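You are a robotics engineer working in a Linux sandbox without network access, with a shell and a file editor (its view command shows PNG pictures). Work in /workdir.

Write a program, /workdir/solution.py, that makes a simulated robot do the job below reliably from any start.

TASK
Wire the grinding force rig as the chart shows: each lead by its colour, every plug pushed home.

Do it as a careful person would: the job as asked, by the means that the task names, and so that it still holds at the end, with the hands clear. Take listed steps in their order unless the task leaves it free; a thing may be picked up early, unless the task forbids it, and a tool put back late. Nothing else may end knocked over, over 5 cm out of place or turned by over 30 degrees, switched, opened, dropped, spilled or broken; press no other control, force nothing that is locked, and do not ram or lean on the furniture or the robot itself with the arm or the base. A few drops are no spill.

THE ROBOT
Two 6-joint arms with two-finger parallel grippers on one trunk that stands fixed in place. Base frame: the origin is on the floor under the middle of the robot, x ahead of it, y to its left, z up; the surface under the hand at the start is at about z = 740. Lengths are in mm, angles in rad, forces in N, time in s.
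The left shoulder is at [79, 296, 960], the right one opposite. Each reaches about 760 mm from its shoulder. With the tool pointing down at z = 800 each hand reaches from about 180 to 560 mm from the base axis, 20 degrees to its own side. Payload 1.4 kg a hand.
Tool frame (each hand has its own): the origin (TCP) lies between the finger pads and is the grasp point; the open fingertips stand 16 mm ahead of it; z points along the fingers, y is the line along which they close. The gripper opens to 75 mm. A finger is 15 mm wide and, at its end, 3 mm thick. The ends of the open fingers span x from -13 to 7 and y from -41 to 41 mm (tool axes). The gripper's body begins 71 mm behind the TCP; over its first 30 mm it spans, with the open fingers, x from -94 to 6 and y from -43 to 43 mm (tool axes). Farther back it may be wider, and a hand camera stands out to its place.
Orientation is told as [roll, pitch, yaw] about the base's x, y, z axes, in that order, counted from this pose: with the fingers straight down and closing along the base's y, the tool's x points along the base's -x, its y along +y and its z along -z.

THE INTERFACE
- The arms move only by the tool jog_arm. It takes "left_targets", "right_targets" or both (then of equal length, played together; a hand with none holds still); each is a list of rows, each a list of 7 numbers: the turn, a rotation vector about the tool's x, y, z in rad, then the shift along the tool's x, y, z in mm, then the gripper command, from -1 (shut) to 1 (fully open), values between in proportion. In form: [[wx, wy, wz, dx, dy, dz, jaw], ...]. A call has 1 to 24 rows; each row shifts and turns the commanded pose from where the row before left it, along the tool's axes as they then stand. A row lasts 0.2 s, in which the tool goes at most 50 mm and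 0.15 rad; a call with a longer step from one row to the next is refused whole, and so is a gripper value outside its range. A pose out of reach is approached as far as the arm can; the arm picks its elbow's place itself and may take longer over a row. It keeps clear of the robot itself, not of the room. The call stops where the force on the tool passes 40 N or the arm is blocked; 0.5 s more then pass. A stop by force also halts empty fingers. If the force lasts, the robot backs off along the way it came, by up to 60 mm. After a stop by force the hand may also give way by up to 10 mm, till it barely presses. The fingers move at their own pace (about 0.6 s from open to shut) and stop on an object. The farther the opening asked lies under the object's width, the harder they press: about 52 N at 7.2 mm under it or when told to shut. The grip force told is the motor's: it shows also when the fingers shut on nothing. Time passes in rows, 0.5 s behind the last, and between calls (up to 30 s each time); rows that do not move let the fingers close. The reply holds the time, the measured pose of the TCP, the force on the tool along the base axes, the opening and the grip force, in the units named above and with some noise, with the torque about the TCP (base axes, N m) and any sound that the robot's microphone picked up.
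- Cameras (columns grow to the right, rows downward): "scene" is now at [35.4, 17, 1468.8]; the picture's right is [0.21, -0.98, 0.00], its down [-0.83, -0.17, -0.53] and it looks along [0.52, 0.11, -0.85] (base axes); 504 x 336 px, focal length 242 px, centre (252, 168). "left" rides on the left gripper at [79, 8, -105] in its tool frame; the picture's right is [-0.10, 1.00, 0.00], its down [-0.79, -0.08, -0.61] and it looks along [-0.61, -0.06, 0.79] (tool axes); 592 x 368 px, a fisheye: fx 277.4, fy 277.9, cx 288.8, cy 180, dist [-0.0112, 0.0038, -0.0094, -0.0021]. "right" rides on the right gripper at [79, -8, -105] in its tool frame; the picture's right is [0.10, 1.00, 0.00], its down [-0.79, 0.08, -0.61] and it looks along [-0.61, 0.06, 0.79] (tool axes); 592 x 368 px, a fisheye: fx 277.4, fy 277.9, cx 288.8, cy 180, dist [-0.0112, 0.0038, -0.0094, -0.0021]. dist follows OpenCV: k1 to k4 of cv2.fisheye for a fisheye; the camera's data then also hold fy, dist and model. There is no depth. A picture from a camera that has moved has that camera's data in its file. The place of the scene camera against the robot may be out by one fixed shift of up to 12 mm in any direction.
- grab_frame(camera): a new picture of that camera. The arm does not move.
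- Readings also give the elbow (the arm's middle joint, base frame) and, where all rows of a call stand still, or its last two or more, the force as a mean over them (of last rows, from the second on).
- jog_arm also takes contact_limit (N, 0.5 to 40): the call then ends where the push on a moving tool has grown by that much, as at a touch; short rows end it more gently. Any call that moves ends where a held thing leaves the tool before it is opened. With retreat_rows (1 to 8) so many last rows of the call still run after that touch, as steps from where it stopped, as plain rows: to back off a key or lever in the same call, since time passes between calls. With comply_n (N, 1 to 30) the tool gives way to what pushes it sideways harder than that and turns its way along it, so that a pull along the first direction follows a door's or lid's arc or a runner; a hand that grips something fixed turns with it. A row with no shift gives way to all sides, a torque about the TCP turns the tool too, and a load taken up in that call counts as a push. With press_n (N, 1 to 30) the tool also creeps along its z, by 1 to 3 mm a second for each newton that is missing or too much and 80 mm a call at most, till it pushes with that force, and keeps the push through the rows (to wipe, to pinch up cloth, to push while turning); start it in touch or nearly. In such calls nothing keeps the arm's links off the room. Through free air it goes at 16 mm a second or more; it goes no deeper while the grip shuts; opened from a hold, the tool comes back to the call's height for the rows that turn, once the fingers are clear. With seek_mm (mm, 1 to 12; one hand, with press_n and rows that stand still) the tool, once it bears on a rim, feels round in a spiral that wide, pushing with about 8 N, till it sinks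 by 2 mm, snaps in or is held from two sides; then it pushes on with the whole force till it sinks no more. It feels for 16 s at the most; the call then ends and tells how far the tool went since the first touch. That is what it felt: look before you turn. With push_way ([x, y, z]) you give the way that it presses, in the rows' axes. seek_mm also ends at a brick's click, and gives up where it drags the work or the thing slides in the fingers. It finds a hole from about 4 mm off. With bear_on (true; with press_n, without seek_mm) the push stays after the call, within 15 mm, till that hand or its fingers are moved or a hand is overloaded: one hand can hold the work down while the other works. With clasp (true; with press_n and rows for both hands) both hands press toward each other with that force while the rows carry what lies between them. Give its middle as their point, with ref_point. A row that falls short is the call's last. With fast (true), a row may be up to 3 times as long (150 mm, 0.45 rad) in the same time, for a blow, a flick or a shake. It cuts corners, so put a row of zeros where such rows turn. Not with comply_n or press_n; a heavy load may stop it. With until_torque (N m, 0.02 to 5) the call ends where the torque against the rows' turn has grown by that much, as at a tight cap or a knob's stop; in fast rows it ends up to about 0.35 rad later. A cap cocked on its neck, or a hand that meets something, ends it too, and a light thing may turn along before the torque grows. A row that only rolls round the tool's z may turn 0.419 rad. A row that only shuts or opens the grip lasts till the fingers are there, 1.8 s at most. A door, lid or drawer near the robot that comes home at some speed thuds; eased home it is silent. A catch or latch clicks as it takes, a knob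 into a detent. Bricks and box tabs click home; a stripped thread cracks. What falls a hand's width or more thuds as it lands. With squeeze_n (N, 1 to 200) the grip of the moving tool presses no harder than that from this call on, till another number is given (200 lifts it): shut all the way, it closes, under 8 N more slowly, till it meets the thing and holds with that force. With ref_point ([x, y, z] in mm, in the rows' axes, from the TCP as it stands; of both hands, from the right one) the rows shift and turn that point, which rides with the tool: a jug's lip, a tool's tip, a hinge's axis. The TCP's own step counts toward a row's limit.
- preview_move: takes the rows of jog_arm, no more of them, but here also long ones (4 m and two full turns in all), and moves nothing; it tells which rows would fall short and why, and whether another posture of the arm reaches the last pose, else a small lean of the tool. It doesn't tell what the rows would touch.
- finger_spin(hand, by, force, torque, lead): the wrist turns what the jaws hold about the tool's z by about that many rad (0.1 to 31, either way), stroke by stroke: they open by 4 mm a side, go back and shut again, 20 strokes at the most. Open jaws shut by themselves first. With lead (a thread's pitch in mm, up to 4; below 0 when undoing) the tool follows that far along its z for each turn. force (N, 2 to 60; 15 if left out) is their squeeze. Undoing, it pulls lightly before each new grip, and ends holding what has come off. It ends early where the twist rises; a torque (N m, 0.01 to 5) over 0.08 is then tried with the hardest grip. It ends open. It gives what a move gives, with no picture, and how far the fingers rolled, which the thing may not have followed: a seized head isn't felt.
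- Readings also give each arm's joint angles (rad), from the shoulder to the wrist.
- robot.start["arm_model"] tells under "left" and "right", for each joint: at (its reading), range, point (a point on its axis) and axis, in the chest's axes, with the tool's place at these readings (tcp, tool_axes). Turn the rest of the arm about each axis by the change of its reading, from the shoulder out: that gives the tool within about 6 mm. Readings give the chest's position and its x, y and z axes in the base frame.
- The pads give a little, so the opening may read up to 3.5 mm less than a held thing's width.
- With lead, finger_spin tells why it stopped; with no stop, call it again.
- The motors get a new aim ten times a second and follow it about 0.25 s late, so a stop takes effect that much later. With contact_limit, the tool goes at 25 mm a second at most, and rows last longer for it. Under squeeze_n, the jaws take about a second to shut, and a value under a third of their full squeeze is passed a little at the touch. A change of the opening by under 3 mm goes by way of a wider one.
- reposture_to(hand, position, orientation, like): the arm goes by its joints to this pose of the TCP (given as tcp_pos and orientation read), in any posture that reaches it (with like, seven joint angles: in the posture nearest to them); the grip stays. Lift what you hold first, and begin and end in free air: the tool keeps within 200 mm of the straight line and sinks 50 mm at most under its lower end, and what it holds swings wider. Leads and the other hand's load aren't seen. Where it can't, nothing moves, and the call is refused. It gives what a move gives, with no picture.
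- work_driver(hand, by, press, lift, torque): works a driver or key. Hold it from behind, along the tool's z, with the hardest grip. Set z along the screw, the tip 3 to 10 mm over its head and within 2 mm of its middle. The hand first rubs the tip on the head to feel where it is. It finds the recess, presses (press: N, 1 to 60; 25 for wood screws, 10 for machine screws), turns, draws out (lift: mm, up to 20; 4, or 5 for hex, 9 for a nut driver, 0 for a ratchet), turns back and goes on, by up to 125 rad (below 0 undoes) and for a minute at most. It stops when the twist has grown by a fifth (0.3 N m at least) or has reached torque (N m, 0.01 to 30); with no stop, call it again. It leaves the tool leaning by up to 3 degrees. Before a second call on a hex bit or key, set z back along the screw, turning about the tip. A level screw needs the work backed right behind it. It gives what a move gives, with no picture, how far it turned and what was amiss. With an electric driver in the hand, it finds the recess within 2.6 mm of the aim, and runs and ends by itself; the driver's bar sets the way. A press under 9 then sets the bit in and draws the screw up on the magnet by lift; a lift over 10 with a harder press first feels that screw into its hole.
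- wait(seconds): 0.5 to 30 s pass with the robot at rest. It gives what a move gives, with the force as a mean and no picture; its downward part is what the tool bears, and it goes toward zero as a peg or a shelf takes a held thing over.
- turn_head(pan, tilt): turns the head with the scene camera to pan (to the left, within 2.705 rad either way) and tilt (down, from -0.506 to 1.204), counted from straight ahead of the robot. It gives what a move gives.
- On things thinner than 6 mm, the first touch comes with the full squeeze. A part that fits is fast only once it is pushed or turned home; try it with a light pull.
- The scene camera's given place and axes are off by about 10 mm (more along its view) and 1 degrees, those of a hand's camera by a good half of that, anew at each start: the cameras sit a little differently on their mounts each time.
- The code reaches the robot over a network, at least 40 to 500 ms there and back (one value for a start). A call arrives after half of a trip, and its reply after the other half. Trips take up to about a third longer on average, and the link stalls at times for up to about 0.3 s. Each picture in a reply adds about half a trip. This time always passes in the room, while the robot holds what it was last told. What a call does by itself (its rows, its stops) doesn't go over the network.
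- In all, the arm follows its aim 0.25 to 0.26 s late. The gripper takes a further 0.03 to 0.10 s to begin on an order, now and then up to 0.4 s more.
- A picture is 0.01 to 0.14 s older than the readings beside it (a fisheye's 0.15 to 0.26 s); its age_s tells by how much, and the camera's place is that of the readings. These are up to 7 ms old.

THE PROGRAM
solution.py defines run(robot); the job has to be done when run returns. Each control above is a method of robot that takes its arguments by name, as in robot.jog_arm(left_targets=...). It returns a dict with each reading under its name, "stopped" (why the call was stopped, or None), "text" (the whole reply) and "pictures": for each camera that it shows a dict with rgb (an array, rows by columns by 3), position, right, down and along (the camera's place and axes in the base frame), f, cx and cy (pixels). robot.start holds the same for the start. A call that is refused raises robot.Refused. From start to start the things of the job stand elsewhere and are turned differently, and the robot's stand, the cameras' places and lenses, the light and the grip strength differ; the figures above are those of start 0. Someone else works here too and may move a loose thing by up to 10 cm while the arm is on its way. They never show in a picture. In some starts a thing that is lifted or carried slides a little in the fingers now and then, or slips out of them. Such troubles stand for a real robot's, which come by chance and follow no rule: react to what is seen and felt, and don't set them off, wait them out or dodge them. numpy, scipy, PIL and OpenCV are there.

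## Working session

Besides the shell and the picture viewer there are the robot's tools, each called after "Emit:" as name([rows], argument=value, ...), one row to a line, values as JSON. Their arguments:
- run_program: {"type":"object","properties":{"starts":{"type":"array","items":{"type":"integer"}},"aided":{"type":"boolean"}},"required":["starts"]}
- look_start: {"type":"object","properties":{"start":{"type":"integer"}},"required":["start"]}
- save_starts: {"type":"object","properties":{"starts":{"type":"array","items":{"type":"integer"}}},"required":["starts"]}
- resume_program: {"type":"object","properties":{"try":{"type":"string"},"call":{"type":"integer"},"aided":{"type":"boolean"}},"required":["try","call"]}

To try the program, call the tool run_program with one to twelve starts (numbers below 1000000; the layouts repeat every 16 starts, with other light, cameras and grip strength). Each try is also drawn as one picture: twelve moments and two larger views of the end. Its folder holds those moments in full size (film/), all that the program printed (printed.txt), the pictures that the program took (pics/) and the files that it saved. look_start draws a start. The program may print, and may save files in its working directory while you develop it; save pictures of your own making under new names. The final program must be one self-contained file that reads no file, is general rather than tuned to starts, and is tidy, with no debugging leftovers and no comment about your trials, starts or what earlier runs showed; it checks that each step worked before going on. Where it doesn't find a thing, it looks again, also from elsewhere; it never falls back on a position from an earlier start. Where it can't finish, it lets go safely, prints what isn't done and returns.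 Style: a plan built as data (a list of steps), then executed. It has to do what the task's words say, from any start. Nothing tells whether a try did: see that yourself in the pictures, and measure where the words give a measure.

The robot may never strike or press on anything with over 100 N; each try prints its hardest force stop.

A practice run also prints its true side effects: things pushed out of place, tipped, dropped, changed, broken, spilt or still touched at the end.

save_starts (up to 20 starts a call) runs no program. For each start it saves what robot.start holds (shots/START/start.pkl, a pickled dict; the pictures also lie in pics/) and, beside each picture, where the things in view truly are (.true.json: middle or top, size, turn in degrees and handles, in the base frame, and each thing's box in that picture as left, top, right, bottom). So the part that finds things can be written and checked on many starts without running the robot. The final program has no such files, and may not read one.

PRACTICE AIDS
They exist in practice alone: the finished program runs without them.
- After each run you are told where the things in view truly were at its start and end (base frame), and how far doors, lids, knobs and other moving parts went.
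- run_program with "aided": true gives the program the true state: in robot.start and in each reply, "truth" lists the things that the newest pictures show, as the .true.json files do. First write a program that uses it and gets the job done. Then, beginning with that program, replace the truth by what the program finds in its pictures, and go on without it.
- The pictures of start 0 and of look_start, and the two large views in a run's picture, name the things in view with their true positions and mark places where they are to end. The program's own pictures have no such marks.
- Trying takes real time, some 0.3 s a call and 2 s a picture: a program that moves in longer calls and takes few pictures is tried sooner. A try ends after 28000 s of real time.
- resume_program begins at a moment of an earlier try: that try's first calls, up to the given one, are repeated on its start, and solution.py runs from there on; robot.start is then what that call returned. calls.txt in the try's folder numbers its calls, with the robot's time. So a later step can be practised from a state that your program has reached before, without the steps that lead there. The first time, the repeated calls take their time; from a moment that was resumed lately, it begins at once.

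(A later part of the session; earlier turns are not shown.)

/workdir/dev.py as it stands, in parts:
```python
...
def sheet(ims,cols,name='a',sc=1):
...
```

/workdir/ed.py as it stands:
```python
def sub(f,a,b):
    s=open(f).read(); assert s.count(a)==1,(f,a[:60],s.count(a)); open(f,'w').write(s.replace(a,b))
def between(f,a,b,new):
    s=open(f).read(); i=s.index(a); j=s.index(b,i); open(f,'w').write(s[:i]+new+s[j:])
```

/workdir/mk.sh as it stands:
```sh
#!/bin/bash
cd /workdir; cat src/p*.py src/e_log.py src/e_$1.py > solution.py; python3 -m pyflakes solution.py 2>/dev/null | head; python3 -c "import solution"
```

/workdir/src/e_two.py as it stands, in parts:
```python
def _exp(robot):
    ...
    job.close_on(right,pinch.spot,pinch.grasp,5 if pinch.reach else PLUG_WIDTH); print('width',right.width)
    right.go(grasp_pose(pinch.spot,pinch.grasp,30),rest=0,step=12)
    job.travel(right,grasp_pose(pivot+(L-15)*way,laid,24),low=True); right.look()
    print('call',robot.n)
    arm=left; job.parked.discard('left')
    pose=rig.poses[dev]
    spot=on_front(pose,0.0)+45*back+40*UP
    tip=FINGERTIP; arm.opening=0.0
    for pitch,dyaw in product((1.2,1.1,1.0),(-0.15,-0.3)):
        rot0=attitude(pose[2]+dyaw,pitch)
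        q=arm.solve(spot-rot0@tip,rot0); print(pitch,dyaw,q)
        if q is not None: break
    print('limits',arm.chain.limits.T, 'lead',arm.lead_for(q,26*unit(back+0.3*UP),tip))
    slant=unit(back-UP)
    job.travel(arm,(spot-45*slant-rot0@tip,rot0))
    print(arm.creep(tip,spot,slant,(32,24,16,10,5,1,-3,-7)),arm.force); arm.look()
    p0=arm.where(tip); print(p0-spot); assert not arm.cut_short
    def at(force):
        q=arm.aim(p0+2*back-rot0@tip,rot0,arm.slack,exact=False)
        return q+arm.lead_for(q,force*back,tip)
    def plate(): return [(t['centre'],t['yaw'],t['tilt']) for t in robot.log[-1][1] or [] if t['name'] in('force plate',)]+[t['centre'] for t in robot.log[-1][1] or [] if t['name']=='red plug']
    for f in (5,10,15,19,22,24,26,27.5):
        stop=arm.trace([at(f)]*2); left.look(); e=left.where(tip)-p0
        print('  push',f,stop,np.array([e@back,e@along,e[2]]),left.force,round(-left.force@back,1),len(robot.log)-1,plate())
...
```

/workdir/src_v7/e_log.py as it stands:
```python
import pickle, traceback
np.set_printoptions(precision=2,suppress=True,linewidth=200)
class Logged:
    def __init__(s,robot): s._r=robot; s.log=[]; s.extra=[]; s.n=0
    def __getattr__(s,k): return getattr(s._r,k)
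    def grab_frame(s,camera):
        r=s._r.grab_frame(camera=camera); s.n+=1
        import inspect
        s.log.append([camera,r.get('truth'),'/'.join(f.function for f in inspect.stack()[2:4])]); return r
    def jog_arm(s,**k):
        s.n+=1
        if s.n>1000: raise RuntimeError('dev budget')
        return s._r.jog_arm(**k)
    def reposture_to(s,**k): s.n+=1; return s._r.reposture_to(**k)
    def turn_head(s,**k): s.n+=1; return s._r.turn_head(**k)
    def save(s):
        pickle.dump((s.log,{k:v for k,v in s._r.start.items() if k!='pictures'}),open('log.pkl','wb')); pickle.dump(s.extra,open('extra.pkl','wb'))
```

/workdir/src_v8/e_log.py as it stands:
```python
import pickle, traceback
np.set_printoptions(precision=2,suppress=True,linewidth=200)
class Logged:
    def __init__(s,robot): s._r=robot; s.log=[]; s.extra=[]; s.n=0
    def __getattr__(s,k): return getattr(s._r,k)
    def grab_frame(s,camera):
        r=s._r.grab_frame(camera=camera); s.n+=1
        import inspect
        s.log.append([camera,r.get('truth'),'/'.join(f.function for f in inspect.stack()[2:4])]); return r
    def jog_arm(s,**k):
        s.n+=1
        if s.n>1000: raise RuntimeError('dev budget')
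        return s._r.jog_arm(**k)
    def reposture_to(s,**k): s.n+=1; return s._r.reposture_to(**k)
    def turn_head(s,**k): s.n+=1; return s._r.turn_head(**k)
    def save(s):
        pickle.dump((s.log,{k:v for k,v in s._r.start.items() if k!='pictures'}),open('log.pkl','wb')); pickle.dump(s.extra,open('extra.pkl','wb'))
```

```bash
cd /workdir && cp solution_v8.py solution.py; grep -v "   lag" runs/075_start4/trace.txt | cut -c1-260 | tail -42
```

```text
left 8 14 [0.34 0.44 0.47 0.53] {'force plate': array([559.9 , 356.01,   0.58]), 'amplifier': array([526.47, 121.98,  -0.01])}
right 10 24 [0.25 0.93 1.05 1.24] {'force plate': array([559.9 , 356.01,   0.58]), 'amplifier': array([524.5 , 123.82,  -0.01]), 'heat probe': array([ 553.46, -250.76,   -0.  ]), 'logger': array([512.93, -84.89,   0.04])}
Plug(centre=array([482.37, 135.52, 746.  ]), yaw=np.float64(-1.765310649640082), score=np.float32(0.6984744), covered=np.False_)
Pinch(cost=np.float64(23.5), spot=array([482.37, 135.52, 746.  ]), yaw=np.float64(-1.765310649640082), reach=0.0, grasp=Grasp(yaw=np.float64(1.3762820039497115), pitch=0.65, roll=-0.15, opening=26, floor=740.0))
Pinch(cost=np.float64(56.75), spot=array([487.2 , 184.05, 746.  ]), yaw=np.float64(-1.5707963267948966), reach=49.0, grasp=Grasp(yaw=np.float64(1.5707963267948966), pitch=0.65, roll=-0.45, opening=28, floor=740.0))
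Pinch(cost=np.float64(59.75), spot=array([487.2 , 196.05, 746.  ]), yaw=np.float64(-1.5707963267948966), reach=61.0, grasp=Grasp(yaw=np.float64(1.5707963267948966), pitch=0.65, roll=-0.45, opening=28, floor=740.0))
Pinch(cost=np.float64(62.75), spot=array([487.2 , 208.05, 746.  ]), yaw=np.float64(-1.5707963267948966), reach=73.0, grasp=Grasp(yaw=np.float64(1.5707963267948966), pitch=0.65, roll=-0.45, opening=28, floor=740.0))
way -0.2 [-0.93 -0.37 -0.  ] 238.64547696957032 [324.94 286.95 746.  ] [250.5  257.64 746.  ] Grasp(yaw=np.float64(1.4751033660368522), pitch=0.8, roll=0, opening=26, floor=740.0)
   down 0 0 1.4 -2 [0.1 0.5 4.1] [ -1.55  -5.45 -12.38] 0.7
   down 0 0 1.2 -2 [-2.2 -0.8  6. ] [ -2.67  -7.01 -16.23] 0.7
width 12.2
call 57
1.2 -0.15 [-0.06  0.65  2.14 -0.9   1.9   0.17]
limits [[-2.58 -1.54  0.74 -1.54  0.03 -2.06]
 [ 3.02  2.06  2.86  1.54  3.11  2.06]] lead [-0.07 -0.08 -0.12 -0.44  0.12 -0.02]
      ! 58 left hand out of reach, approached as far as the arm can: row 18 (row 18: the arm would meet the other arm; short by 8.0 mm and 0.017 rad)
      ! 59 left hand out of reach, approached as far as the arm can: row 1 (row 1: the arm would meet the other arm; short by 19.0 mm and 0.0 rad)
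      ! 60 left hand out of reach, approached as far as the arm can: row 1 (row 1: the arm would meet the other arm; short by 12.0 mm and 0.0 rad)
      ! 61 left hand out of reach, approached as far as the arm can: row 1 (row 1: the arm would meet the other arm; short by 12.0 mm and 0.0 rad)
      ! 62 left hand out of reach, approached as far as the arm can: row 1 (row 1: the arm would meet the other arm; short by 10.0 mm and 0.0 rad)
      ! 63 left hand out of reach, approached as far as the arm can: row 1 (row 1: the arm would meet the other arm; short by 10.0 mm and 0.0 rad)
      ! 64 left hand out of reach, approached as far as the arm can: row 1 (row 1: the arm would meet the other arm; short by 9.0 mm and 0.0 rad)
      ! 65 left hand out of reach, approached as far as the arm can: row 1 (row 1: the arm would meet the other arm; short by 9.0 mm and 0.0 rad)
      ! 66 left hand out of reach, approached as far as the arm can: row 1 (row 1: the arm would meet the other arm; short by 9.0 mm and 0.0 rad)
(np.float64(56.89302418427645), np.float64(8.506045050046088)) [-1.3  0.4  1.1]
[-35.26 -12.99  33.9 ]
```

```bash
cd /workdir && python3 - <<'E'
from ed import *
f='src/e_two.py'
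sub(f,"product((1.2,1.1,1.0),(-0.15,-0.3))","product((1.1,1.0),(-0.3,))")
sub(f,"spot-45*slant-rot0@tip","spot-36*slant-rot0@tip")
sub(f,"(32,24,16,10,5,1,-3,-7)","(26,18,11,5,1,-3,-7)")
E
./mk.sh two
```

```text
(no output)
```

Emit:
run_program(starts=[4], aided=true)

```text
start 4: the program ran to its end; ended at 145 s after 115 calls; force stops 0; side effects: none; picture: runs/076_start4/film.png
truly, at the start (base frame, mm): red lead middle [523.0, 335.0, 742.0]; red plug middle [565.0, 536.0, 746.0], turned -11.0 degrees; red plug middle [481.0, 135.0, 746.0], turned -12.0 degrees; green lead middle [419.0, 265.0, 742.0]; green plug middle [420.0, 469.0, 746.0], turned 0.0 degrees; green plug middle [418.0, 60.0, 746.0], turned 0.0 degrees; blue lead middle [354.0, 337.0, 742.0]; blue plug middle [392.0, 538.0, 746.0], turned -11.0 degrees; blue plug middle [315.0, 136.0, 746.0], turned -11.0 degrees; white lead middle [350.0, -122.0, 742.0]; white plug middle [343.0, 22.0, 746.0], turned 3.0 degrees; white plug middle [358.0, -267.0, 746.0], turned 3.0 degrees; yellow lead middle [385.0, -54.0, 742.0]; yellow plug middle [375.0, 90.0, 746.0], turned 4.0 degrees; yellow plug middle [394.0, -199.0, 746.0], turned 4.0 degrees; logger middle [576.0, -83.0, 782.0], turned -87.0 degrees
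truly, at the end (base frame, mm): red lead middle [458.0, 388.0, 744.0]; red plug middle [569.0, 533.0, 747.0], turned -16.0 degrees; red plug middle [296.0, 275.0, 746.0], turned 154.0 degrees; green lead middle [419.0, 265.0, 742.0]; green plug middle [420.0, 469.0, 746.0], turned 0.0 degrees; green plug middle [418.0, 60.0, 746.0], turned 0.0 degrees; blue lead middle [354.0, 337.0, 742.0]; blue plug middle [392.0, 538.0, 746.0], turned -11.0 degrees; blue plug middle [315.0, 136.0, 746.0], turned -11.0 degrees; white lead middle [350.0, -122.0, 742.0]; white plug middle [343.0, 22.0, 746.0], turned 3.0 degrees; white plug middle [358.0, -267.0, 746.0], turned 3.0 degrees; yellow lead middle [385.0, -54.0, 742.0]; yellow plug middle [375.0, 90.0, 746.0], turned 4.0 degrees; yellow plug middle [394.0, -199.0, 746.0], turned 4.0 degrees; force plate middle [607.0, 388.0, 790.0], turned -56.0 degrees
```

```bash
cd /workdir && cp solution_v8.py solution.py; grep -v "   lag" runs/076_start4/trace.txt | cut -c1-260 | tail -n +8
```

```text
way -0.2 [-0.93 -0.37 -0.  ] 238.138145041864 [320.94 287.18 746.  ] [246.59 257.66 746.  ] Grasp(yaw=np.float64(1.277940006354389), pitch=0.8, roll=0, opening=26, floor=740.0)
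   down 0 0 1.2 -2 [-2.5 -2.5  1.8] [ 2.39 -0.17 -7.65] 1.5
   down 0 0 1.5 -2 [0.5 0.6 4.7] [-1.71 -3.91 -9.77] 1.5
width 11.9
call 57
1.1 -0.3 [-0.12  0.61  2.1  -0.74  1.7   0.11]
limits [[-2.58 -1.54  0.74 -1.54  0.03 -2.06]
 [ 3.02  2.06  2.86  1.54  3.11  2.06]] lead [-0.07 -0.08 -0.13 -0.49  0.17 -0.03]
(np.float64(5.350313135362944), np.float64(7.309479987349065)) [-8.6 -4.7  6.6]
[ 4.95 -5.5  -1.19]
  push 5 None [0.27 0.77 2.12] [-3.1 -2.9 -1.1] 4.2 22 [([607.0, 388.0, 790.0], -56.0, 1), [565.0, 536.0, 746.0], [327.0, 278.0, 770.0]]
  push 10 None [ 2.44 -0.92  3.83] [-7.3 -3.9  0.4] 8.2 23 [([607.0, 389.0, 790.0], -56.0, 1), [565.0, 536.0, 746.0], [327.0, 278.0, 770.0]]
  push 15 None [ 3.96 -1.85  4.95] [-11.1  -7.4  -1. ] 13.3 24 [([607.0, 389.0, 791.0], -56.0, 1), [565.0, 536.0, 746.0], [327.0, 278.0, 770.0]]
      ! 73 stopped in row 2 (left hand): the arm was blocked (hand on something outside); the commanded pose is now the measured one
  push 19 stopped in row 2 (left hand): the arm was blocked (hand on something outside); the commanded pose is now the measured one [-0.42  1.32  1.27] [ 0.  -1.2 -0.1] 0.7 25 [([607.0, 388.0, 790.0], -56.0, 1), [565.0, 536.0, 746.0], [328.0, 277.0, 770.0]]
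  pull 2 push 0 9.3 [ 2.7  3.2 -0.7] 11.9 None | [-0.31  0.82  1.29] [ 0.4 -0.7  1. ] 26 [([607.0, 388.0, 790.0], -56.0, 1), [565.0, 536.0, 746.0], [324.0, 263.0, 760.0]]
  pull 2 push 0 10.9 [ 3.4 -0.5 -2. ] 11.9 None | [-0.31  0.82  1.29] [-0.2  0.6 -0.1] 27 [([607.0, 388.0, 790.0], -56.0, 1), [565.0, 536.0, 746.0], [324.0, 260.0, 764.0]]
  pull 4 push 0 15.2 [ 5.8  3.9 -1.6] 11.9 None | [-0.37  0.99  1.33] [-0.5 -1.6  1.1] 28 [([607.0, 388.0, 790.0], -56.0, 1), [565.0, 536.0, 746.0], [321.0, 259.0, 763.0]]
  pull 4 push 0 16.1 [ 8.   4.7 -2.3] 11.9 None | [-0.42  0.95  1.27] [-0.9 -1.5  1.7] 29 [([607.0, 388.0, 790.0], -56.0, 1), [571.0, 535.0, 746.0], [320.0, 257.0, 763.0]]
  pull 6 push 0 17.8 [ 7.5  4.1 -1.8] 11.9 None | [-0.42  0.95  1.27] [-0.5 -0.6  0.6] 30 [([607.0, 388.0, 790.0], -56.0, 1), [576.0, 534.0, 748.0], [320.0, 256.0, 763.0]]
  pull 8 push 0 21.4 [10.1  3.9 -3.6] 11.9 None | [-0.42  0.95  1.27] [-1.2 -1.3  0.8] 31 [([607.0, 388.0, 790.0], -56.0, 1), [581.0, 532.0, 748.0], [318.0, 254.0, 762.0]]
  pull 8 push 0 22.1 [ 9.8  5.5 -2.3] 11.9 None | [-0.42  0.95  1.27] [ 0.2 -0.9  0.1] 32 [([607.0, 388.0, 790.0], -56.0, 1), [581.0, 532.0, 748.0], [318.0, 253.0, 762.0]]
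  pull 10 push 0 27.8 [10.2  6.5 -2.9] 11.9 None | [-0.36  0.84  1.27] [-0.9  0.7  0.4] 33 [([607.0, 388.0, 790.0], -56.0, 1), [581.0, 532.0, 748.0], [309.0, 261.0, 765.0]]
  pull 10 push 0 31.4 [10.7  7.8 -4.2] 11.9 None | [-0.2   0.94  1.43] [-1.1 -0.2  0.9] 34 [([607.0, 388.0, 790.0], -56.0, 1), [574.0, 534.0, 748.0], [306.0, 260.0, 763.0]]
  pull 10 push 0 36.0 [11.4  8.9 -2.6] 11.9 None | [-0.44  0.89  1.34] [-1.1 -1.9  0.2] 35 [([607.0, 388.0, 790.0], -56.0, 1), [570.0, 535.0, 748.0], [302.0, 259.0, 764.0]]
  pull 10 push 0 41.5 [10.7  9.4 -3.1] 11.9 None | [-0.55  1.07  1.26] [-2.1 -0.8  1.1] 36 [([607.0, 388.0, 790.0], -56.0, 0), [569.0, 534.0, 748.0], [296.0, 258.0, 764.0]]
  pull 10 push 0 43.9 [10.1  8.9 -2.7] 11.9 None | [-0.6   1.16  1.26] [-1.6 -1.1  2.4] 37 [([607.0, 388.0, 790.0], -56.0, 1), [569.0, 533.0, 747.0], [294.0, 258.0, 766.0]]
   relocate force plate
   moved [-0.29  1.33  0.  ]
DONE True pose [-0.29  1.33  0.  ] corner -1.2697913719265252 0.3547534128700144 pic 41
```

```bash
cd /workdir && grep stopped runs/070_start4/trace.txt | cut -c1-200; ls runs/076_start4/pics | tail -24 | tr '\n' ' '; python3 - <<'E'
from dev import *
fs=sorted(glob.glob('/workdir/runs/076_start4/pics/*_left.png'))
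ims=[np.ascontiguousarray(cv2.imread(f)[::-1,::-1,::-1]) for f in (fs[1],fs[-20],fs[-5],fs[-1])]
sheet(ims,2)
E
```

```text
      ! 90 stopped in row 2 (left hand): the arm was blocked (hand on something outside); the commanded pose is now the measured one
  push 33.5 stopped in row 2 (left hand): the arm was blocked (hand on something outside); the commanded pose is now the measured one [ 1.07 -0.52  1.16] [-4.  -2.5  1.5] 4.7 33 [([607.0, 389.0, 790.0
101_left.json 101_left.png 104_left.json 104_left.png 106_left.json 106_left.png 108_left.json 108_left.png 110_left.json 110_left.png 112_left.json 112_left.png 114_left.json 114_left.png 117_left.json 117_left.png 130_left.json 130_left.png 133_left.json 133_left.png 135_left.json 135_left.png 137_left.json 137_left.png 
```

View /workdir/v/a.png

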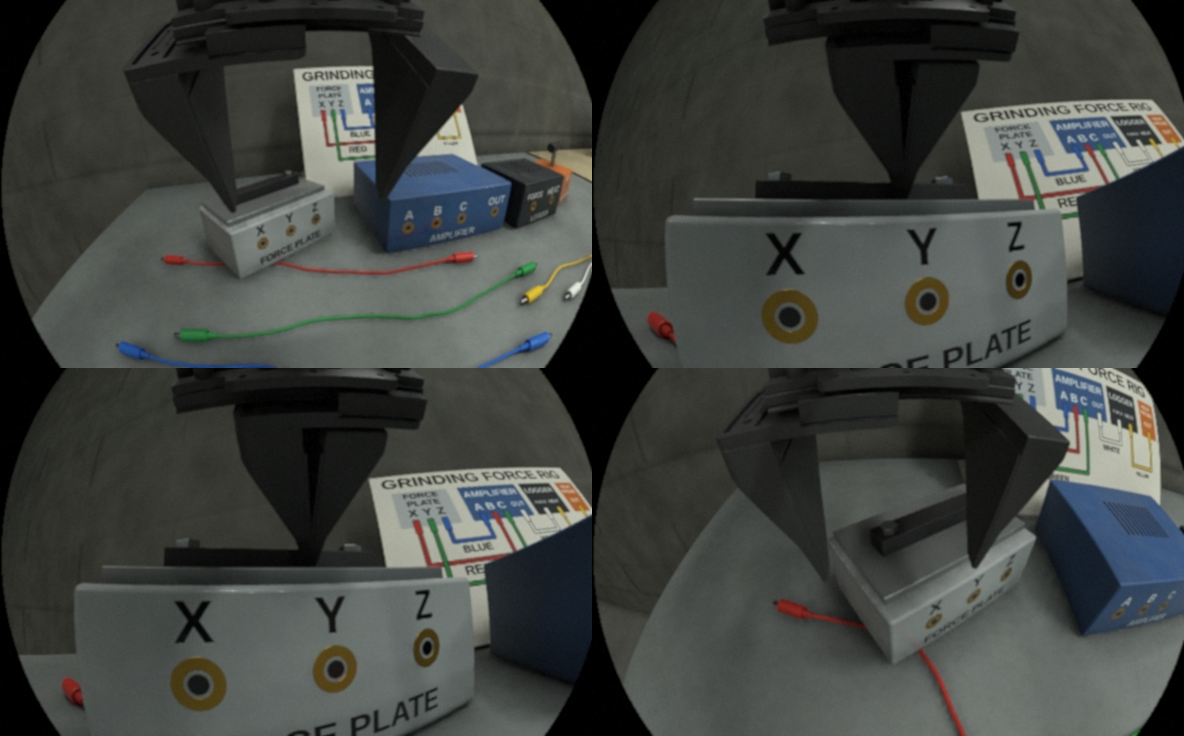

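```bash
cd /workdir && ls old; for d in runs/*; do s=${d##*start}; if [ $((s%16)) -eq 4 ]; then echo -n "$d "; grep -c -i -E "pull|tug" $d/trace.txt 2>/dev/null || echo -; fi; done
```

```text
b0.py
c0.py
d0.py
e.py
e_lift.py
e_peel.py
e_peel_pn.py
e_push.py
k0.py
lib0.py
lib1.py
t.py
t2.py
runs/016_start4 -
runs/018_start4 -
runs/021_start4 -
runs/027_start4 0
-
runs/032_start36 0
-
runs/036_start4 -
runs/037_start4 -
runs/038_start4 -
runs/039_start4 0
-
runs/041_start52 0
-
runs/041_start68 0
-
runs/042_start36 0
-
runs/042_start4 0
-
runs/042_start52 0
-
runs/042_start68 0
-
runs/043_start4 0
-
runs/044_start4 0
-
runs/045_start36 0
-
runs/045_start4 0
-
runs/046_start4 0
-
runs/047_start4 0
-
runs/048_start4 0
-
runs/049_start4 0
-
runs/050_start4 0
-
runs/051_start4 0
-
runs/052_start4 0
-
runs/053_start4 -
runs/054_start4 0
-
runs/055_start4 0
-
runs/056_start4 0
-
runs/057_start20 0
-
runs/058_start84 -
runs/065_start4 9
runs/066_start4 5
runs/067_start4 14
runs/068_start4 16
runs/069_start4 31
runs/070_start4 6
runs/071_start4 9
runs/072_start4 -
runs/073_start4 -
runs/074_start4 -
runs/075_start4 0
-
runs/076_start4 12
```

```bash
cd /workdir && cat old/e_peel.py; for r in 046 047 048 049 050 051 052 054 055 056; do echo == $r; grep -v "   lag" runs/${r}_start4/trace.txt | tail -n 14 | cut -c1-190; done
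```

```text
def _exp(robot):
    job=Job(robot); job.survey('left'); arm=job.arms['left']; rig=job.rig; dev='force plate'
    first=rig.poses[dev].copy(); corner,along,back=c0=rig.corner(dev,-1)
    job.look_down(arm,c0[0]+6*UP)
    bench,plug=job.examine(arm,'red',max(job.loose['red'],key=lambda p:p.centre[1]))
    grasp=Grasp(plug.yaw,0,-0.45,26)
    arm.opening=grasp.opening
    job.travel(arm,grasp_pose(plug.centre,grasp,45))
    job.close_on(arm,plug.centre,grasp,PLUG_WIDTH); print(arm.width)
    exit=corner+35*back
    out=unit(-0.6*back-0.8*along)
    poses=[grasp_pose(plug.centre,grasp,12),grasp_pose(exit+62*out-10*along+6*UP,grasp,35),grasp_pose(exit+40*out+6*UP,grasp._replace(roll=-0.3),55)]
    print([job.clearance([p],12) for p in poses])
    arm.go(*poses,step=12); arm.look()
    p0,rot=arm.pose; way=unit(UP+0.35*out); force=3; gone=0
    for _ in range(40):
        q=arm.aim(p0+(gone+3)*way,rot,arm.slack,exact=False)
        stop=arm.trace([q+arm.lead_for(q,force*way,np.zeros(3))]*2)
        d=arm.pose[0]-p0
        last,gone=gone,max(gone,d@way)
        if force>=7: arm.look()
        print('  ',force,round(d@way,1),d-(d@way)*way,arm.force,arm.width,stop,len(robot.log)-1,[(t['centre'],t['yaw'],t['tilt']) for t in robot.log[-1][1] if t['name']=='force plate'])
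        if gone>130 or stop or force>26: break
        if gone<last+2: force+=2
    if not stop: arm.trace([q+arm.lead_for(q,f*way,np.zeros(3)) for f in np.linspace(force,0,8)])
    arm.look()
    job.put_down(arm,exit+(60+gone*0.7)*out+6*UP,grasp,25,low=True)
    job.relocate(arm,dev)
    c=rig.corner(dev,-1)[0]-c0[0]
    job.look_down(arm,rig.corner(dev,-1)[0]+6*UP)
    print('DONE','pose',rig.poses[dev]-first,'corner',c@c0[1],c@c0[2],'pic',len(robot.log)-1)
def run(robot):
    robot=Logged(robot); import sys; robot.out=sys.stdout;  sys.stdout=open('trace.txt','w',buffering=1)
    try: _exp(robot)
    except Exception: traceback.print_exc()
    robot.save(); sys.stdout=robot.out
== 046
   12 1.8 1.0 1.5 [-17.8  -2.7   2.7] [-0.04  0.02 -0.02] lag 56 0.22 None
   16 2.4 1.1 1.8 [-22.1  -1.8   2.9] [-0.04  0.01 -0.02] lag 71 0.27 None
   17.5 2.7 1.1 2.2 [-23.   -4.2   2.6] [-0.04  0.01 -0.02] lag 77 0.29 None
   19.0 3.0 1.0 2.5 [-23.9  -3.8   1.9] [-0.03  0.01 -0.02] lag 82 0.31 None
   20.5 3.2 0.9 2.6 [-26.1  -3.1   3.5] [-0.03  0.01 -0.02] lag 88 0.33 None
   22.0 3.5 0.9 2.9 [-26.5  -3.7   3.2] [-0.03  0.01 -0.02] lag 93 0.35 None
   23.5 3.7 1.1 3.0 [-27.9  -4.1   1.8] [-0.03  0.01 -0.02] lag 99 0.38 None
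   25.0 4.0 1.1 3.1 [-30.2  -5.5   2.9] [-0.03  0.01 -0.02] lag 105 0.4 None
   26.5 10.3 -2.3 3.0 [-24.9  -4.7   1.4] [-0.01  0.01  0.01] lag 105 0.39 None
   26.5 34.1 -13.9 2.3 [-19.1  -3.9   0.5] [0.05 0.01 0.1 ] lag 91 0.32 None
   relocate force plate
   moved [ 5.47 20.86 -0.19]
pose [10.14 45.9  -0.34] corner -28.237372415891297 61.751761106746486 centre [17.43 28.75]
pic 16 True
== 047
left 8 14 [0.26 0.31 0.42 0.51] {'force plate': array([559.99, 355.96,   0.58]), 'amplifier': array([526.39, 122.11,  -0.01])}
Plug(centre=array([562.95, 535.06, 746.  ]), yaw=np.float64(1.3830957643580923), score=np.float32(0.74351716), covered=np.False_)
0.35 False False
0.2 False False
0 False False
-0.2 False False
== 048
   8 31.8 [ 0.08 -0.16 -6.15] [ 7.8  2.4 -2. ] 12.2 None
   8 34.4 [ 0.34 -0.75 -5.32] [ 7.1  2.8 -1.9] 12.2 None
   8 35.4 [-0.07  0.15 -4.79] [ 8.5  3.4 -1.6] 12.2 None
   10 38.7 [ 0.33 -0.72 -5.3 ] [10.1  3.4 -2.6] 12.2 None
   10 39.3 [-0.19  0.4  -4.96] [11.1  3.6 -3.8] 12.2 None
   12 41.6 [ 0.03 -0.07 -5.17] [12.8  3.2 -3.4] 12.2 None
   12 43.7 [-0.14  0.3  -5.23] [12.6  3.9 -3.9] 12.6 None
   12 44.8 [-0.17  0.37 -5.27] [13.9  4.2 -4.9] 12.6 None
   14 49.6 [ 0.35 -0.76 -6.42] [13.6  3.7 -4.4] 12.6 None
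   14 57.2 [ 0.89 -1.93 -6.3 ] [13.2  3.8 -3.3] 12.6 None
   relocate force plate
   moved [-0.48 -4.16  0.05]
pose [-0.48 -4.16  0.05] corner 3.3127143383497955 -6.790356368092172
pic 21 False
== 049
   12 43.8 [ 0.63 -1.37 -4.59] [13.9  4.  -4. ] 12.2 None
        pic 16 [([607.0, 388.0, 790.0], -56.0)]
   14 48.0 [ 0.47 -1.03 -6.44] [12.4  4.6 -2.8] 12.2 None
        pic 17 [([607.0, 388.0, 790.0], -55.0)]
   14 52.9 [ 0.45 -0.99 -5.67] [12.2  4.7 -0.1] 11.9 None
        pic 18 [([606.0, 387.0, 790.0], -55.0)]
   14 67.6 [ 4.25 -9.34  3.11] [6.6 4.7 4.2] 11.9 None
        pic 19 [([606.0, 387.0, 790.0], -55.0)]
      ! 63 stopped in row 2 (left hand): the held thing left the tool; the commanded pose is now the measured one
   14 110.8 [  6.33 -13.91  -5.04] [-2.3 -1.3  0.4] 0.0 stopped in row 2 (left hand): the held thing left the tool; the commanded pose is now the measured one
   relocate force plate
   moved [-0.36 -1.07  0.03]
pose [-0.36 -1.07  0.03] corner 0.7344322238615573 -3.32996647786214
pic 24 False
== 050
   8 31.8 [-0.22  0.48 -2.58] [ 8.6  3.7 -2.5] 11.9 None 10 [([607.0, 388.0, 790.0], -56.0)]
   8 32.2 [-0.27  0.59 -2.48] [ 8.4  3.8 -3.2] 11.9 None 10 [([607.0, 388.0, 790.0], -56.0)]
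   10 36.1 [ 0.09 -0.2  -3.1 ] [10.5  3.8 -4.1] 11.9 None 11 [([607.0, 389.0, 790.0], -56.0)]
   10 36.7 [-0.    0.01 -2.61] [10.7  5.1 -3.9] 11.9 None 12 [([607.0, 389.0, 790.0], -56.0)]
   12 39.4 [ 0.32 -0.69 -3.24] [12.2  5.  -2.8] 11.9 None 13 [([607.0, 388.0, 790.0], -55.0)]
   12 42.6 [ 0.51 -1.1  -3.29] [12.4  5.8 -3.3] 11.9 None 14 [([606.0, 388.0, 790.0], -55.0)]
   12 45.0 [ 0.69 -1.5  -3.9 ] [12.4  4.5 -4.3] 11.9 None 15 [([606.0, 387.0, 790.0], -55.0)]
   12 46.4 [ 1.   -2.17 -3.19] [13.6  3.5 -3.1] 11.9 None 16 [([606.0, 387.0, 790.0], -54.0)]
      ! 71 stopped in row 2 (left hand): the arm was blocked; the commanded pose is now the measured one
   14 36.2 [ 2.85 -6.21  1.05] [ 0.3  0.1 -0.4] 11.9 stopped in row 2 (left hand): the arm was blocked; the commanded pose is now the measured one 17 [([605.0, 386.0, 790.0], -54.0)]
   relocate force plate
   moved [-0.29 -3.54  0.04]
pose [-0.29 -3.54  0.04] corner 2.8762348764014667 -5.812785841610672
pic 22 False
== 051
   relocate force plate
   moved [ -3.02 -13.08   0.09]
DONE P pose [ 1.26  8.2  -0.06] corner -6.023533258633507 10.583339655762197 pic 22
   19.0 5.0 0.2 2.5 [-20.6  -3.3   4.1] None
   20.5 5.4 0.1 2.7 [-22.4  -5.2   2.3] None
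   22.0 5.7 0.1 3.0 [-23.4  -6.    2.3] None
   23.5 5.8 0.1 3.0 [-25.7  -5.6   3.1] None
   25.0 6.2 -0.0 3.0 [-27.8  -5.6   2.8] None
   26.5 6.5 -0.0 3.3 [-28.2  -6.3   3.4] None
   28.0 6.9 -0.0 3.3 [-30.3  -7.5   2.7] None
   29.5 28.6 -11.2 3.4 [-16.   -6.6   0.1] None
   relocate force plate
   moved [ 5.81 21.92 -0.17]
DONE N pose [ 7.07 30.12 -0.23] corner -19.01401549844688 42.07584646125082 pic 26
== 052
   13 40.6 [ 8.3  -2.06  2.98] [  4.7  -2.2 -10.2] 11.5 None 21 [([606.0, 388.0, 790.0], -55.0, 1)]
   13 42.3 [ 8.47 -2.64  3.1 ] [ 5.  -1.9 -9.6] 11.9 None 22 [([606.0, 388.0, 790.0], -55.0, 1)]
   15 44.7 [ 8.4  -3.96  3.24] [  5.2  -1.6 -10.7] 11.9 None 23 [([606.0, 388.0, 790.0], -55.0, 1)]
   15 46.2 [ 8.24 -4.15  3.21] [  5.5  -2.1 -11.4] 11.5 None 24 [([606.0, 388.0, 790.0], -55.0, 1)]
   17 49.9 [ 7.88 -7.24  3.46] [  7.8  -1.4 -13.6] 11.5 None 25 [([606.0, 388.0, 790.0], -55.0, 1)]
   17 51.0 [ 7.6  -8.25  3.49] [  7.2  -3.2 -13.6] 11.5 None 26 [([606.0, 388.0, 790.0], -55.0, 1)]
   19 53.1 [ 8.33 -9.56  3.89] [  9.2  -1.9 -16.2] 11.5 None 27 [([606.0, 388.0, 790.0], -55.0, 1)]
   19 53.0 [ 7.25 -9.56  3.53] [  6.4  -3.  -16.3] 11.5 None 28 [([606.0, 388.0, 790.0], -55.0, 1)]
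      ! 74 heard: thud
      ! 74 stopped in row 2 (left hand): the held thing left the tool; the commanded pose is now the measured one
   21 93.3 [25.58  8.87  7.35] [0.  0.8 0.6] 0.0 stopped in row 2 (left hand): the held thing left the tool; the commanded pose is now the measured one 29 [([606.0, 388.0, 790.0], -55.0, 1)]
   relocate force plate
   moved [-0.25  0.17  0.03]
DONE pose [-0.25  0.17  0.03] corner -0.24857979309484038 -2.2781296996029807 pic 34
== 054
   0 force [-0.26  0.    2.82] err [-0.87  0.49  7.32] [ 0.   0.2 -7.5] 22.7 None 12 [([607.0, 388.0, 790.0], -56.0, 1)]
   0 force [-0.56  0.17  5.38] err [-0.84 -0.52  6.39] [ 0.9  0.8 -8.8] 22.7 None 13 [([607.0, 388.0, 790.0], -56.0, 1)]
   0 force [-0.86 -0.01  7.61] err [-0.98 -0.36  5.86] [ 1.5 -0.2 -9.3] 22.7 None 14 [([607.0, 388.0, 790.0], -56.0, 1)]
   0 force [-1.2  -0.14  9.67] err [-1.29 -0.84  5.07] [  0.8   0.3 -10.1] 22.7 None 15 [([607.0, 388.0, 790.0], -56.0, 1)]
   0 force [-1.65 -0.43 11.44] err [-2.    0.22  4.23] [  2.1   1.1 -10. ] 22.7 None 16 [([607.0, 388.0, 790.0], -56.0, 1)]
   0.03 force [-2.35 -0.35 12.93] err [ 2.48  0.43 -0.28] [ -0.3  -0.9 -10.4] 21.2 None 17 [([607.0, 388.0, 790.0], -56.0, 1)]
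   0.06 force [-1.48 -0.2  12.83] err [ 5.53  2.27 -0.67] [ -6.3  -1.7 -13.3] 21.2 None 18 [([607.0, 388.0, 791.0], -56.0, 1)]
      ! 52 stopped in row 3 (left hand): the held thing left the tool; the commanded pose is now the measured one
   0.09 force [ 0.45  0.59 12.59] err [-27.91  -1.79 -41.29] [1.4 0.1 0.4] 0.0 stopped in row 3 (left hand): the held thing left the tool; the commanded pose is now the measured one 19 [([60
down [25.95  0.96  3.77] [-4.  -0.8  3.3]
   relocate force plate
   moved [0.63 2.21 0.01]
True
DONE pose [0.63 2.21 0.01] corner -1.5039070544314252 1.2456324524481375 pic 23
== 055
left 8 14 [0.24 0.3  0.41 0.46] {'force plate': array([559.98, 355.76,   0.58]), 'amplifier': array([526.49, 121.97,  -0.01])}
Grasp(yaw=np.float64(-0.9890959220140965), pitch=0.65, roll=np.float64(0.0), opening=36, floor=820.0)
== 056
   down 0 0 0.3 -2 [2.6 1.7 3. ] [ -9.78  -2.72 -13.64] -0.3
width 21.2
   8.0 back 0.7 right 0.7 up 4.6 [  1.7  -0.3 -10.5] 21.2 None 39 [([608.0, 391.0, 790.0], -58.0, 1)]
   9.5 back 0.5 right 2.4 up 5.0 [  4.4   1.8 -11.2] 21.2 None 40 [([608.0, 391.0, 790.0], -58.0, 1)]
   11.0 back 0.5 right 1.7 up 5.4 [  0.4  -1.1 -15. ] 21.2 None 41 [([608.0, 391.0, 791.0], -58.0, 1)]
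   12.5 back 0.8 right 1.7 up 5.6 [ -1.4  -1.4 -14.4] 21.2 None 42 [([608.0, 391.0, 791.0], -58.0, 1)]
   14.0 back 1.1 right 1.8 up 6.8 [  5.9   2.7 -15.1] 21.2 None 43 [([608.0, 391.0, 791.0], -58.0, 1)]
   15.5 back 1.2 right 1.8 up 8.1 [  7.3   3.5 -17.6] 21.2 None 44 [([608.0, 391.0, 791.0], -58.0, 1)]
   0.06 2 back 1.7 right 1.1 up 7.8 [ -5.5  -3.7 -19.3] 20.5 None 45 [([608.0, 391.0, 791.0], -58.0, 1)]
      ! 125 stopped in row 2 (left hand): the arm was blocked; the commanded pose is now the measured one
   0.12 4 back 1.2 right -0.9 up 2.4 [ 3.3  1.8 -0.1] 20.2 stopped in row 2 (left hand): the arm was blocked; the commanded pose is now the measured one 46 [([608.0, 392.0, 790.0], -58.0, 1)
   relocate force plate
   moved [-0.87 -0.29 -0.  ]
DONE True pose [-0.45  6.46 -0.04] corner -5.602359755858169 6.164318890883208 pic 50
```

```bash
cd /workdir && ls runs/044_start4 runs/036_start4; for r in 036 037 038 043 044 045; do echo == $r; (cat runs/${r}_start4/trace.txt 2>/dev/null || cat runs/${r}_start4/printed.txt) | grep -v "   lag" | tail -n 16 | cut -c1-170; done; for r in 048 049 050; do grep -v "   lag" runs/${r}_start4/trace.txt | head -6 | cut -c1-200; done
```

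```text
runs/036_start4:
pics

runs/044_start4:
calls.txt
extra.pkl
film
film.png
log.pkl
pics
printed.txt
solution.py
trace.txt
== 036
== 037
pic 12
(np.float64(27.680312937068617), np.float64(6.177964896523366)) [-8.2, -5.4, 2.8] [-4.92 -2.86 -6.17]
   relocate force plate
   moved [-0.16 -0.15  0.  ]
pose [0.02 0.96 0.  ] centre [-0.12  1.18]
pic 16
(np.float64(27.446578103717567), np.float64(6.768377896090126)) [-6.3, -4.6, 1.7] [-4.83 -2.56 -6.75]
   relocate force plate
   moved [ 0.23 -0.1   0.  ]
pose [0.26 0.86 0.01] centre [0.1  1.09]
pic 20
(np.float64(27.758181774298357), np.float64(6.442163246836633)) [-8.1, -4.6, 2.3] [-5.03 -2.83 -6.43]
   relocate force plate
   moved [0.18 0.11 0.  ]
pose [0.43 0.97 0.01] centre [0.23 1.28]
pic 24
== 038
   moved [ 1.01  3.4  -0.03]
pose [ 2.55 16.97 -0.11] centre [ 5.55 11.78]
   ASTRAY [-12.58  -1.76  -7.96] [510.12 418.71 874.64] 84
Traceback (most recent call last):
  File "solution.py", line 1664, in run
    try: _exp(robot)
         ~~~~^^^^^^^
  File "solution.py", line 1661, in _exp
    job.look_down(arm,corner); print('pic',len(robot.log)-1)
    ~~~~~~~~~~~~~^^^^^^^^^^^^
  File "solution.py", line 1202, in look_down
    self.travel(arm, pose)
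    ~~~~~~~~~~~^^^^^^^^^^^
  File "solution.py", line 1050, in travel
    raise Trouble(f"the {arm.side} arm did not get to {np.round(goal[0])}")
<run_path>.Trouble: the left arm did not get to [510. 419. 875.]
== 043
   22 88.1 1.0 [  0.27  -7.17 -39.42] [-12.2  -1.2   4.1] [-0.06  0.17  0.02] 14.8 None
       ['left_still pressing with: 22', "left joints allow a turn about the tool's z of: [1.92, -2.094]"]
   24 89.1 1.7 [  0.28  -7.47 -42.4 ] [-24.   -2.3  15. ] [-0.07  0.2   0.02] 15.1 None
       ['left_still pressing with: 24', "left joints allow a turn about the tool's z of: [1.92, -2.094]"]
   26 90.1 2.1 [  0.3   -7.89 -42.83] [-27.6  -3.1  20. ] [-0.08  0.23  0.02] 15.5 None
       ['left_still pressing with: 26', "left joints allow a turn about the tool's z of: [1.92, -2.094]"]
   28 91.0 2.8 [  0.3   -8.03 -43.41] [-29.7  -2.8  20.8] [-0.09  0.26  0.02] 15.8 None
       ['left_still pressing with: 28', "left joints allow a turn about the tool's z of: [1.92, -2.094]"]
   30 92.0 3.4 [  0.31  -8.08 -43.4 ] [-30.4  -3.6  21.2] [-0.09  0.3   0.03] 15.8 None
       ['left_still pressing with: 30', "left joints allow a turn about the tool's z of: [1.92, -2.094]"]
   30 93.0 -1.0 [  0.26  -6.98 -42.34] [-0.8  1.2  1. ] [-0.09  0.34  0.03] 15.8 stopped in row 2 (left hand): the force on the tool passed its limit at 40 N (the reading
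       ["left joints allow a turn about the tool's z of: [1.92, -2.269]", 'stopped in row 2 (left hand): the force on the tool passed its limit at 40 N (the readings are 
   relocate force plate
   moved [ 0.45  0.16 -0.01]
pose [ 0.74  1.62 -0.01] corner -0.9477105740449331 2.019847269446576 centre [0.92 1.34]
pic 26 True
== 044
   22 73.8 7.6 [ 0.15 -8.45  4.01] [-27.1  -2.1   5.8] [-0.02  0.   -0.03] 14.8 -0.19 None
   24 74.8 7.9 [ 0.16 -8.81  3.72] [-30.1  -1.4   8.8] [-0.02  0.   -0.03] 14.8 -0.22 None
   26 75.7 7.9 [ 0.17 -9.15  3.41] [-30.9  -2.2   8.3] [-0.02  0.   -0.03] 15.1 -0.26 None
   28 76.7 8.0 [ 0.17 -9.4   2.96] [-32.4  -1.8  10.8] [-0.02  0.   -0.03] 15.1 -0.29 None
   30 77.7 8.4 [ 0.18 -9.8   2.49] [-33.5  -2.6  12.2] [-0.02  0.01 -0.03] 15.5 -0.3 None
   30 78.6 11.9 [ 0.11 -6.25  1.83] [-36.4  -1.8  13.1] [-0.02  0.01 -0.02] 15.5 -0.3 None
   30 79.6 11.9 [ 0.11 -6.25  1.92] [-34.7  -1.9  12.4] [-0.02  0.01 -0.02] 15.5 -0.3 None
   30 80.6 11.9 [ 0.11 -6.31  1.89] [-34.7  -0.9  11.5] [-0.02  0.01 -0.03] 15.5 -0.3 None
   30 81.6 12.0 [ 0.12 -6.33  1.8 ] [-35.2  -1.9  12.6] [-0.02  0.01 -0.03] 15.5 -0.3 None
   30 82.6 12.0 [ 0.12 -6.33  1.8 ] [-35.5  -1.   12.3] [-0.02  0.01 -0.03] 15.5 -0.3 None
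   30 83.6 12.1 [ 0.12 -6.33  1.82] [-35.   -1.4  11.8] [-0.02  0.01 -0.02] 15.5 -0.3 None
relaxed [ 7.7  -2.09 -1.91] [-5.6 -1.5  1.8]
   relocate force plate
   moved [ 1.84  2.53 -0.02]
pose [ 5.72 16.12 -0.12] corner -9.79197640096403 23.735406222729 centre [ 8.97 10.4 ]
pic 18 True
== 045
      ! 47 stopped in row 2 (left hand): the arm was blocked (hand on something outside); the commanded pose is now the measured one
   14 62.7 -0.1 [ 0.31 -6.89 -1.34] [-0.7 -0.7  0.3] [-0.02  0.02 -0.02] 14.4 0.3 stopped in row 2 (left hand): the arm was blocked (hand on something outside); the comma
   relocate force plate
   moved [ 0.03 -0.08 -0.  ]
pose [0.16 1.37 0.01] corner -1.0647897701436009 0.32839012714661403 centre [-0.04  1.67]
pic 18 True
   4 81.3 2.2 [ 0.11 -2.52  2.27] [-5.7 -1.  -0.2] [-0.   -0.   -0.01] 14.8 0.3 None
   8 82.3 5.1 [ 0.24 -5.42  5.14] [-11.4  -0.9   0. ] [-0.01 -0.02 -0.02] 14.8 0.3 None
   12 83.2 6.6 [ 0.26 -5.99  6.65] [-15.   -1.6  -1.9] [-0.01 -0.02 -0.03] 14.8 0.3 None
   14 84.2 7.2 [ 0.28 -6.56  7.35] [-20.4  -1.4  -2. ] [-0.01 -0.02 -0.03] 15.1 0.3 None
      ! 68 stopped in row 2 (left hand): the arm was blocked (hand on something outside); the commanded pose is now the measured one
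   16 85.7 -0.7 [ 0.28 -6.39 -2.57] [-0.3  1.  -0.5] [-0.02  0.02 -0.02] 14.4 0.3 stopped in row 2 (left hand): the arm was blocked (hand on something outside); the comma
   relocate force plate
   moved [ 0.33 -0.1  -0.  ]
pose [0.48 1.28 0.01] corner -0.8068864938822757 0.6599028980193182 centre [0.33 1.52]
pic 23 True
left 8 14 [0.27 0.32 0.35 0.42] {'force plate': array([559.63, 356.07,   0.58]), 'amplifier': array([526.12, 122.29,  -0.01])}
Plug(centre=array([563.19, 535.08, 746.  ]), yaw=np.float64(1.3758038245855237), score=np.float32(0.7395662), covered=np.False_)
   down 0 0 -0.2 -2 [-3.2 -1.4  1.4] [ 2.64 -1.6  -6.02] 1.0
   down 0 0 -0.5 -2 [0.7 3.7 4.2] [-1.91 -4.61 -9.29] 1.0
12.6
66.25462879569079 1.3379765743509735 3.573671274154643
left 8 14 [0.3  0.38 0.43 0.47] {'force plate': array([559.92, 355.58,   0.58]), 'amplifier': array([526.2 , 121.66,  -0.01])}
Plug(centre=array([562.42, 534.18, 746.  ]), yaw=np.float64(1.3718665547293423), score=np.float32(0.7439532), covered=np.False_)
   down 0 0 -0.3 -2 [-2.6 -0.6  1. ] [ 1.18 -0.88 -7.4 ] 1.3
   down 0 0 -0.7 -2 [1.4 2.5 3.5] [-3.15 -4.27 -8.7 ] 1.3
12.2
65.4247145691714 1.3528115104199108 3.5687608225976275
left 8 14 [0.33 0.38 0.41 0.47] {'force plate': array([560.12, 355.89,   0.58]), 'amplifier': array([526.46, 121.86,  -0.01])}
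Plug(centre=array([563.43, 534.58, 746.  ]), yaw=np.float64(1.38013026997276), score=np.float32(0.73645127), covered=np.False_)
   down 0 0 -0.0 -2 [-4.2 -1.9  2.1] [ 2.51 -1.03 -7.57] 1.5
   down 0 0 -1.2 -4.5 [-0.8  3.6  4.9] [ -2.89  -6.2  -15.89] 1.5
12.2
clear [25, 24, 22, 22, 22, 22, 19, 17, 15]cat: runs/036_start4/printed.txt: No such file or directory
```

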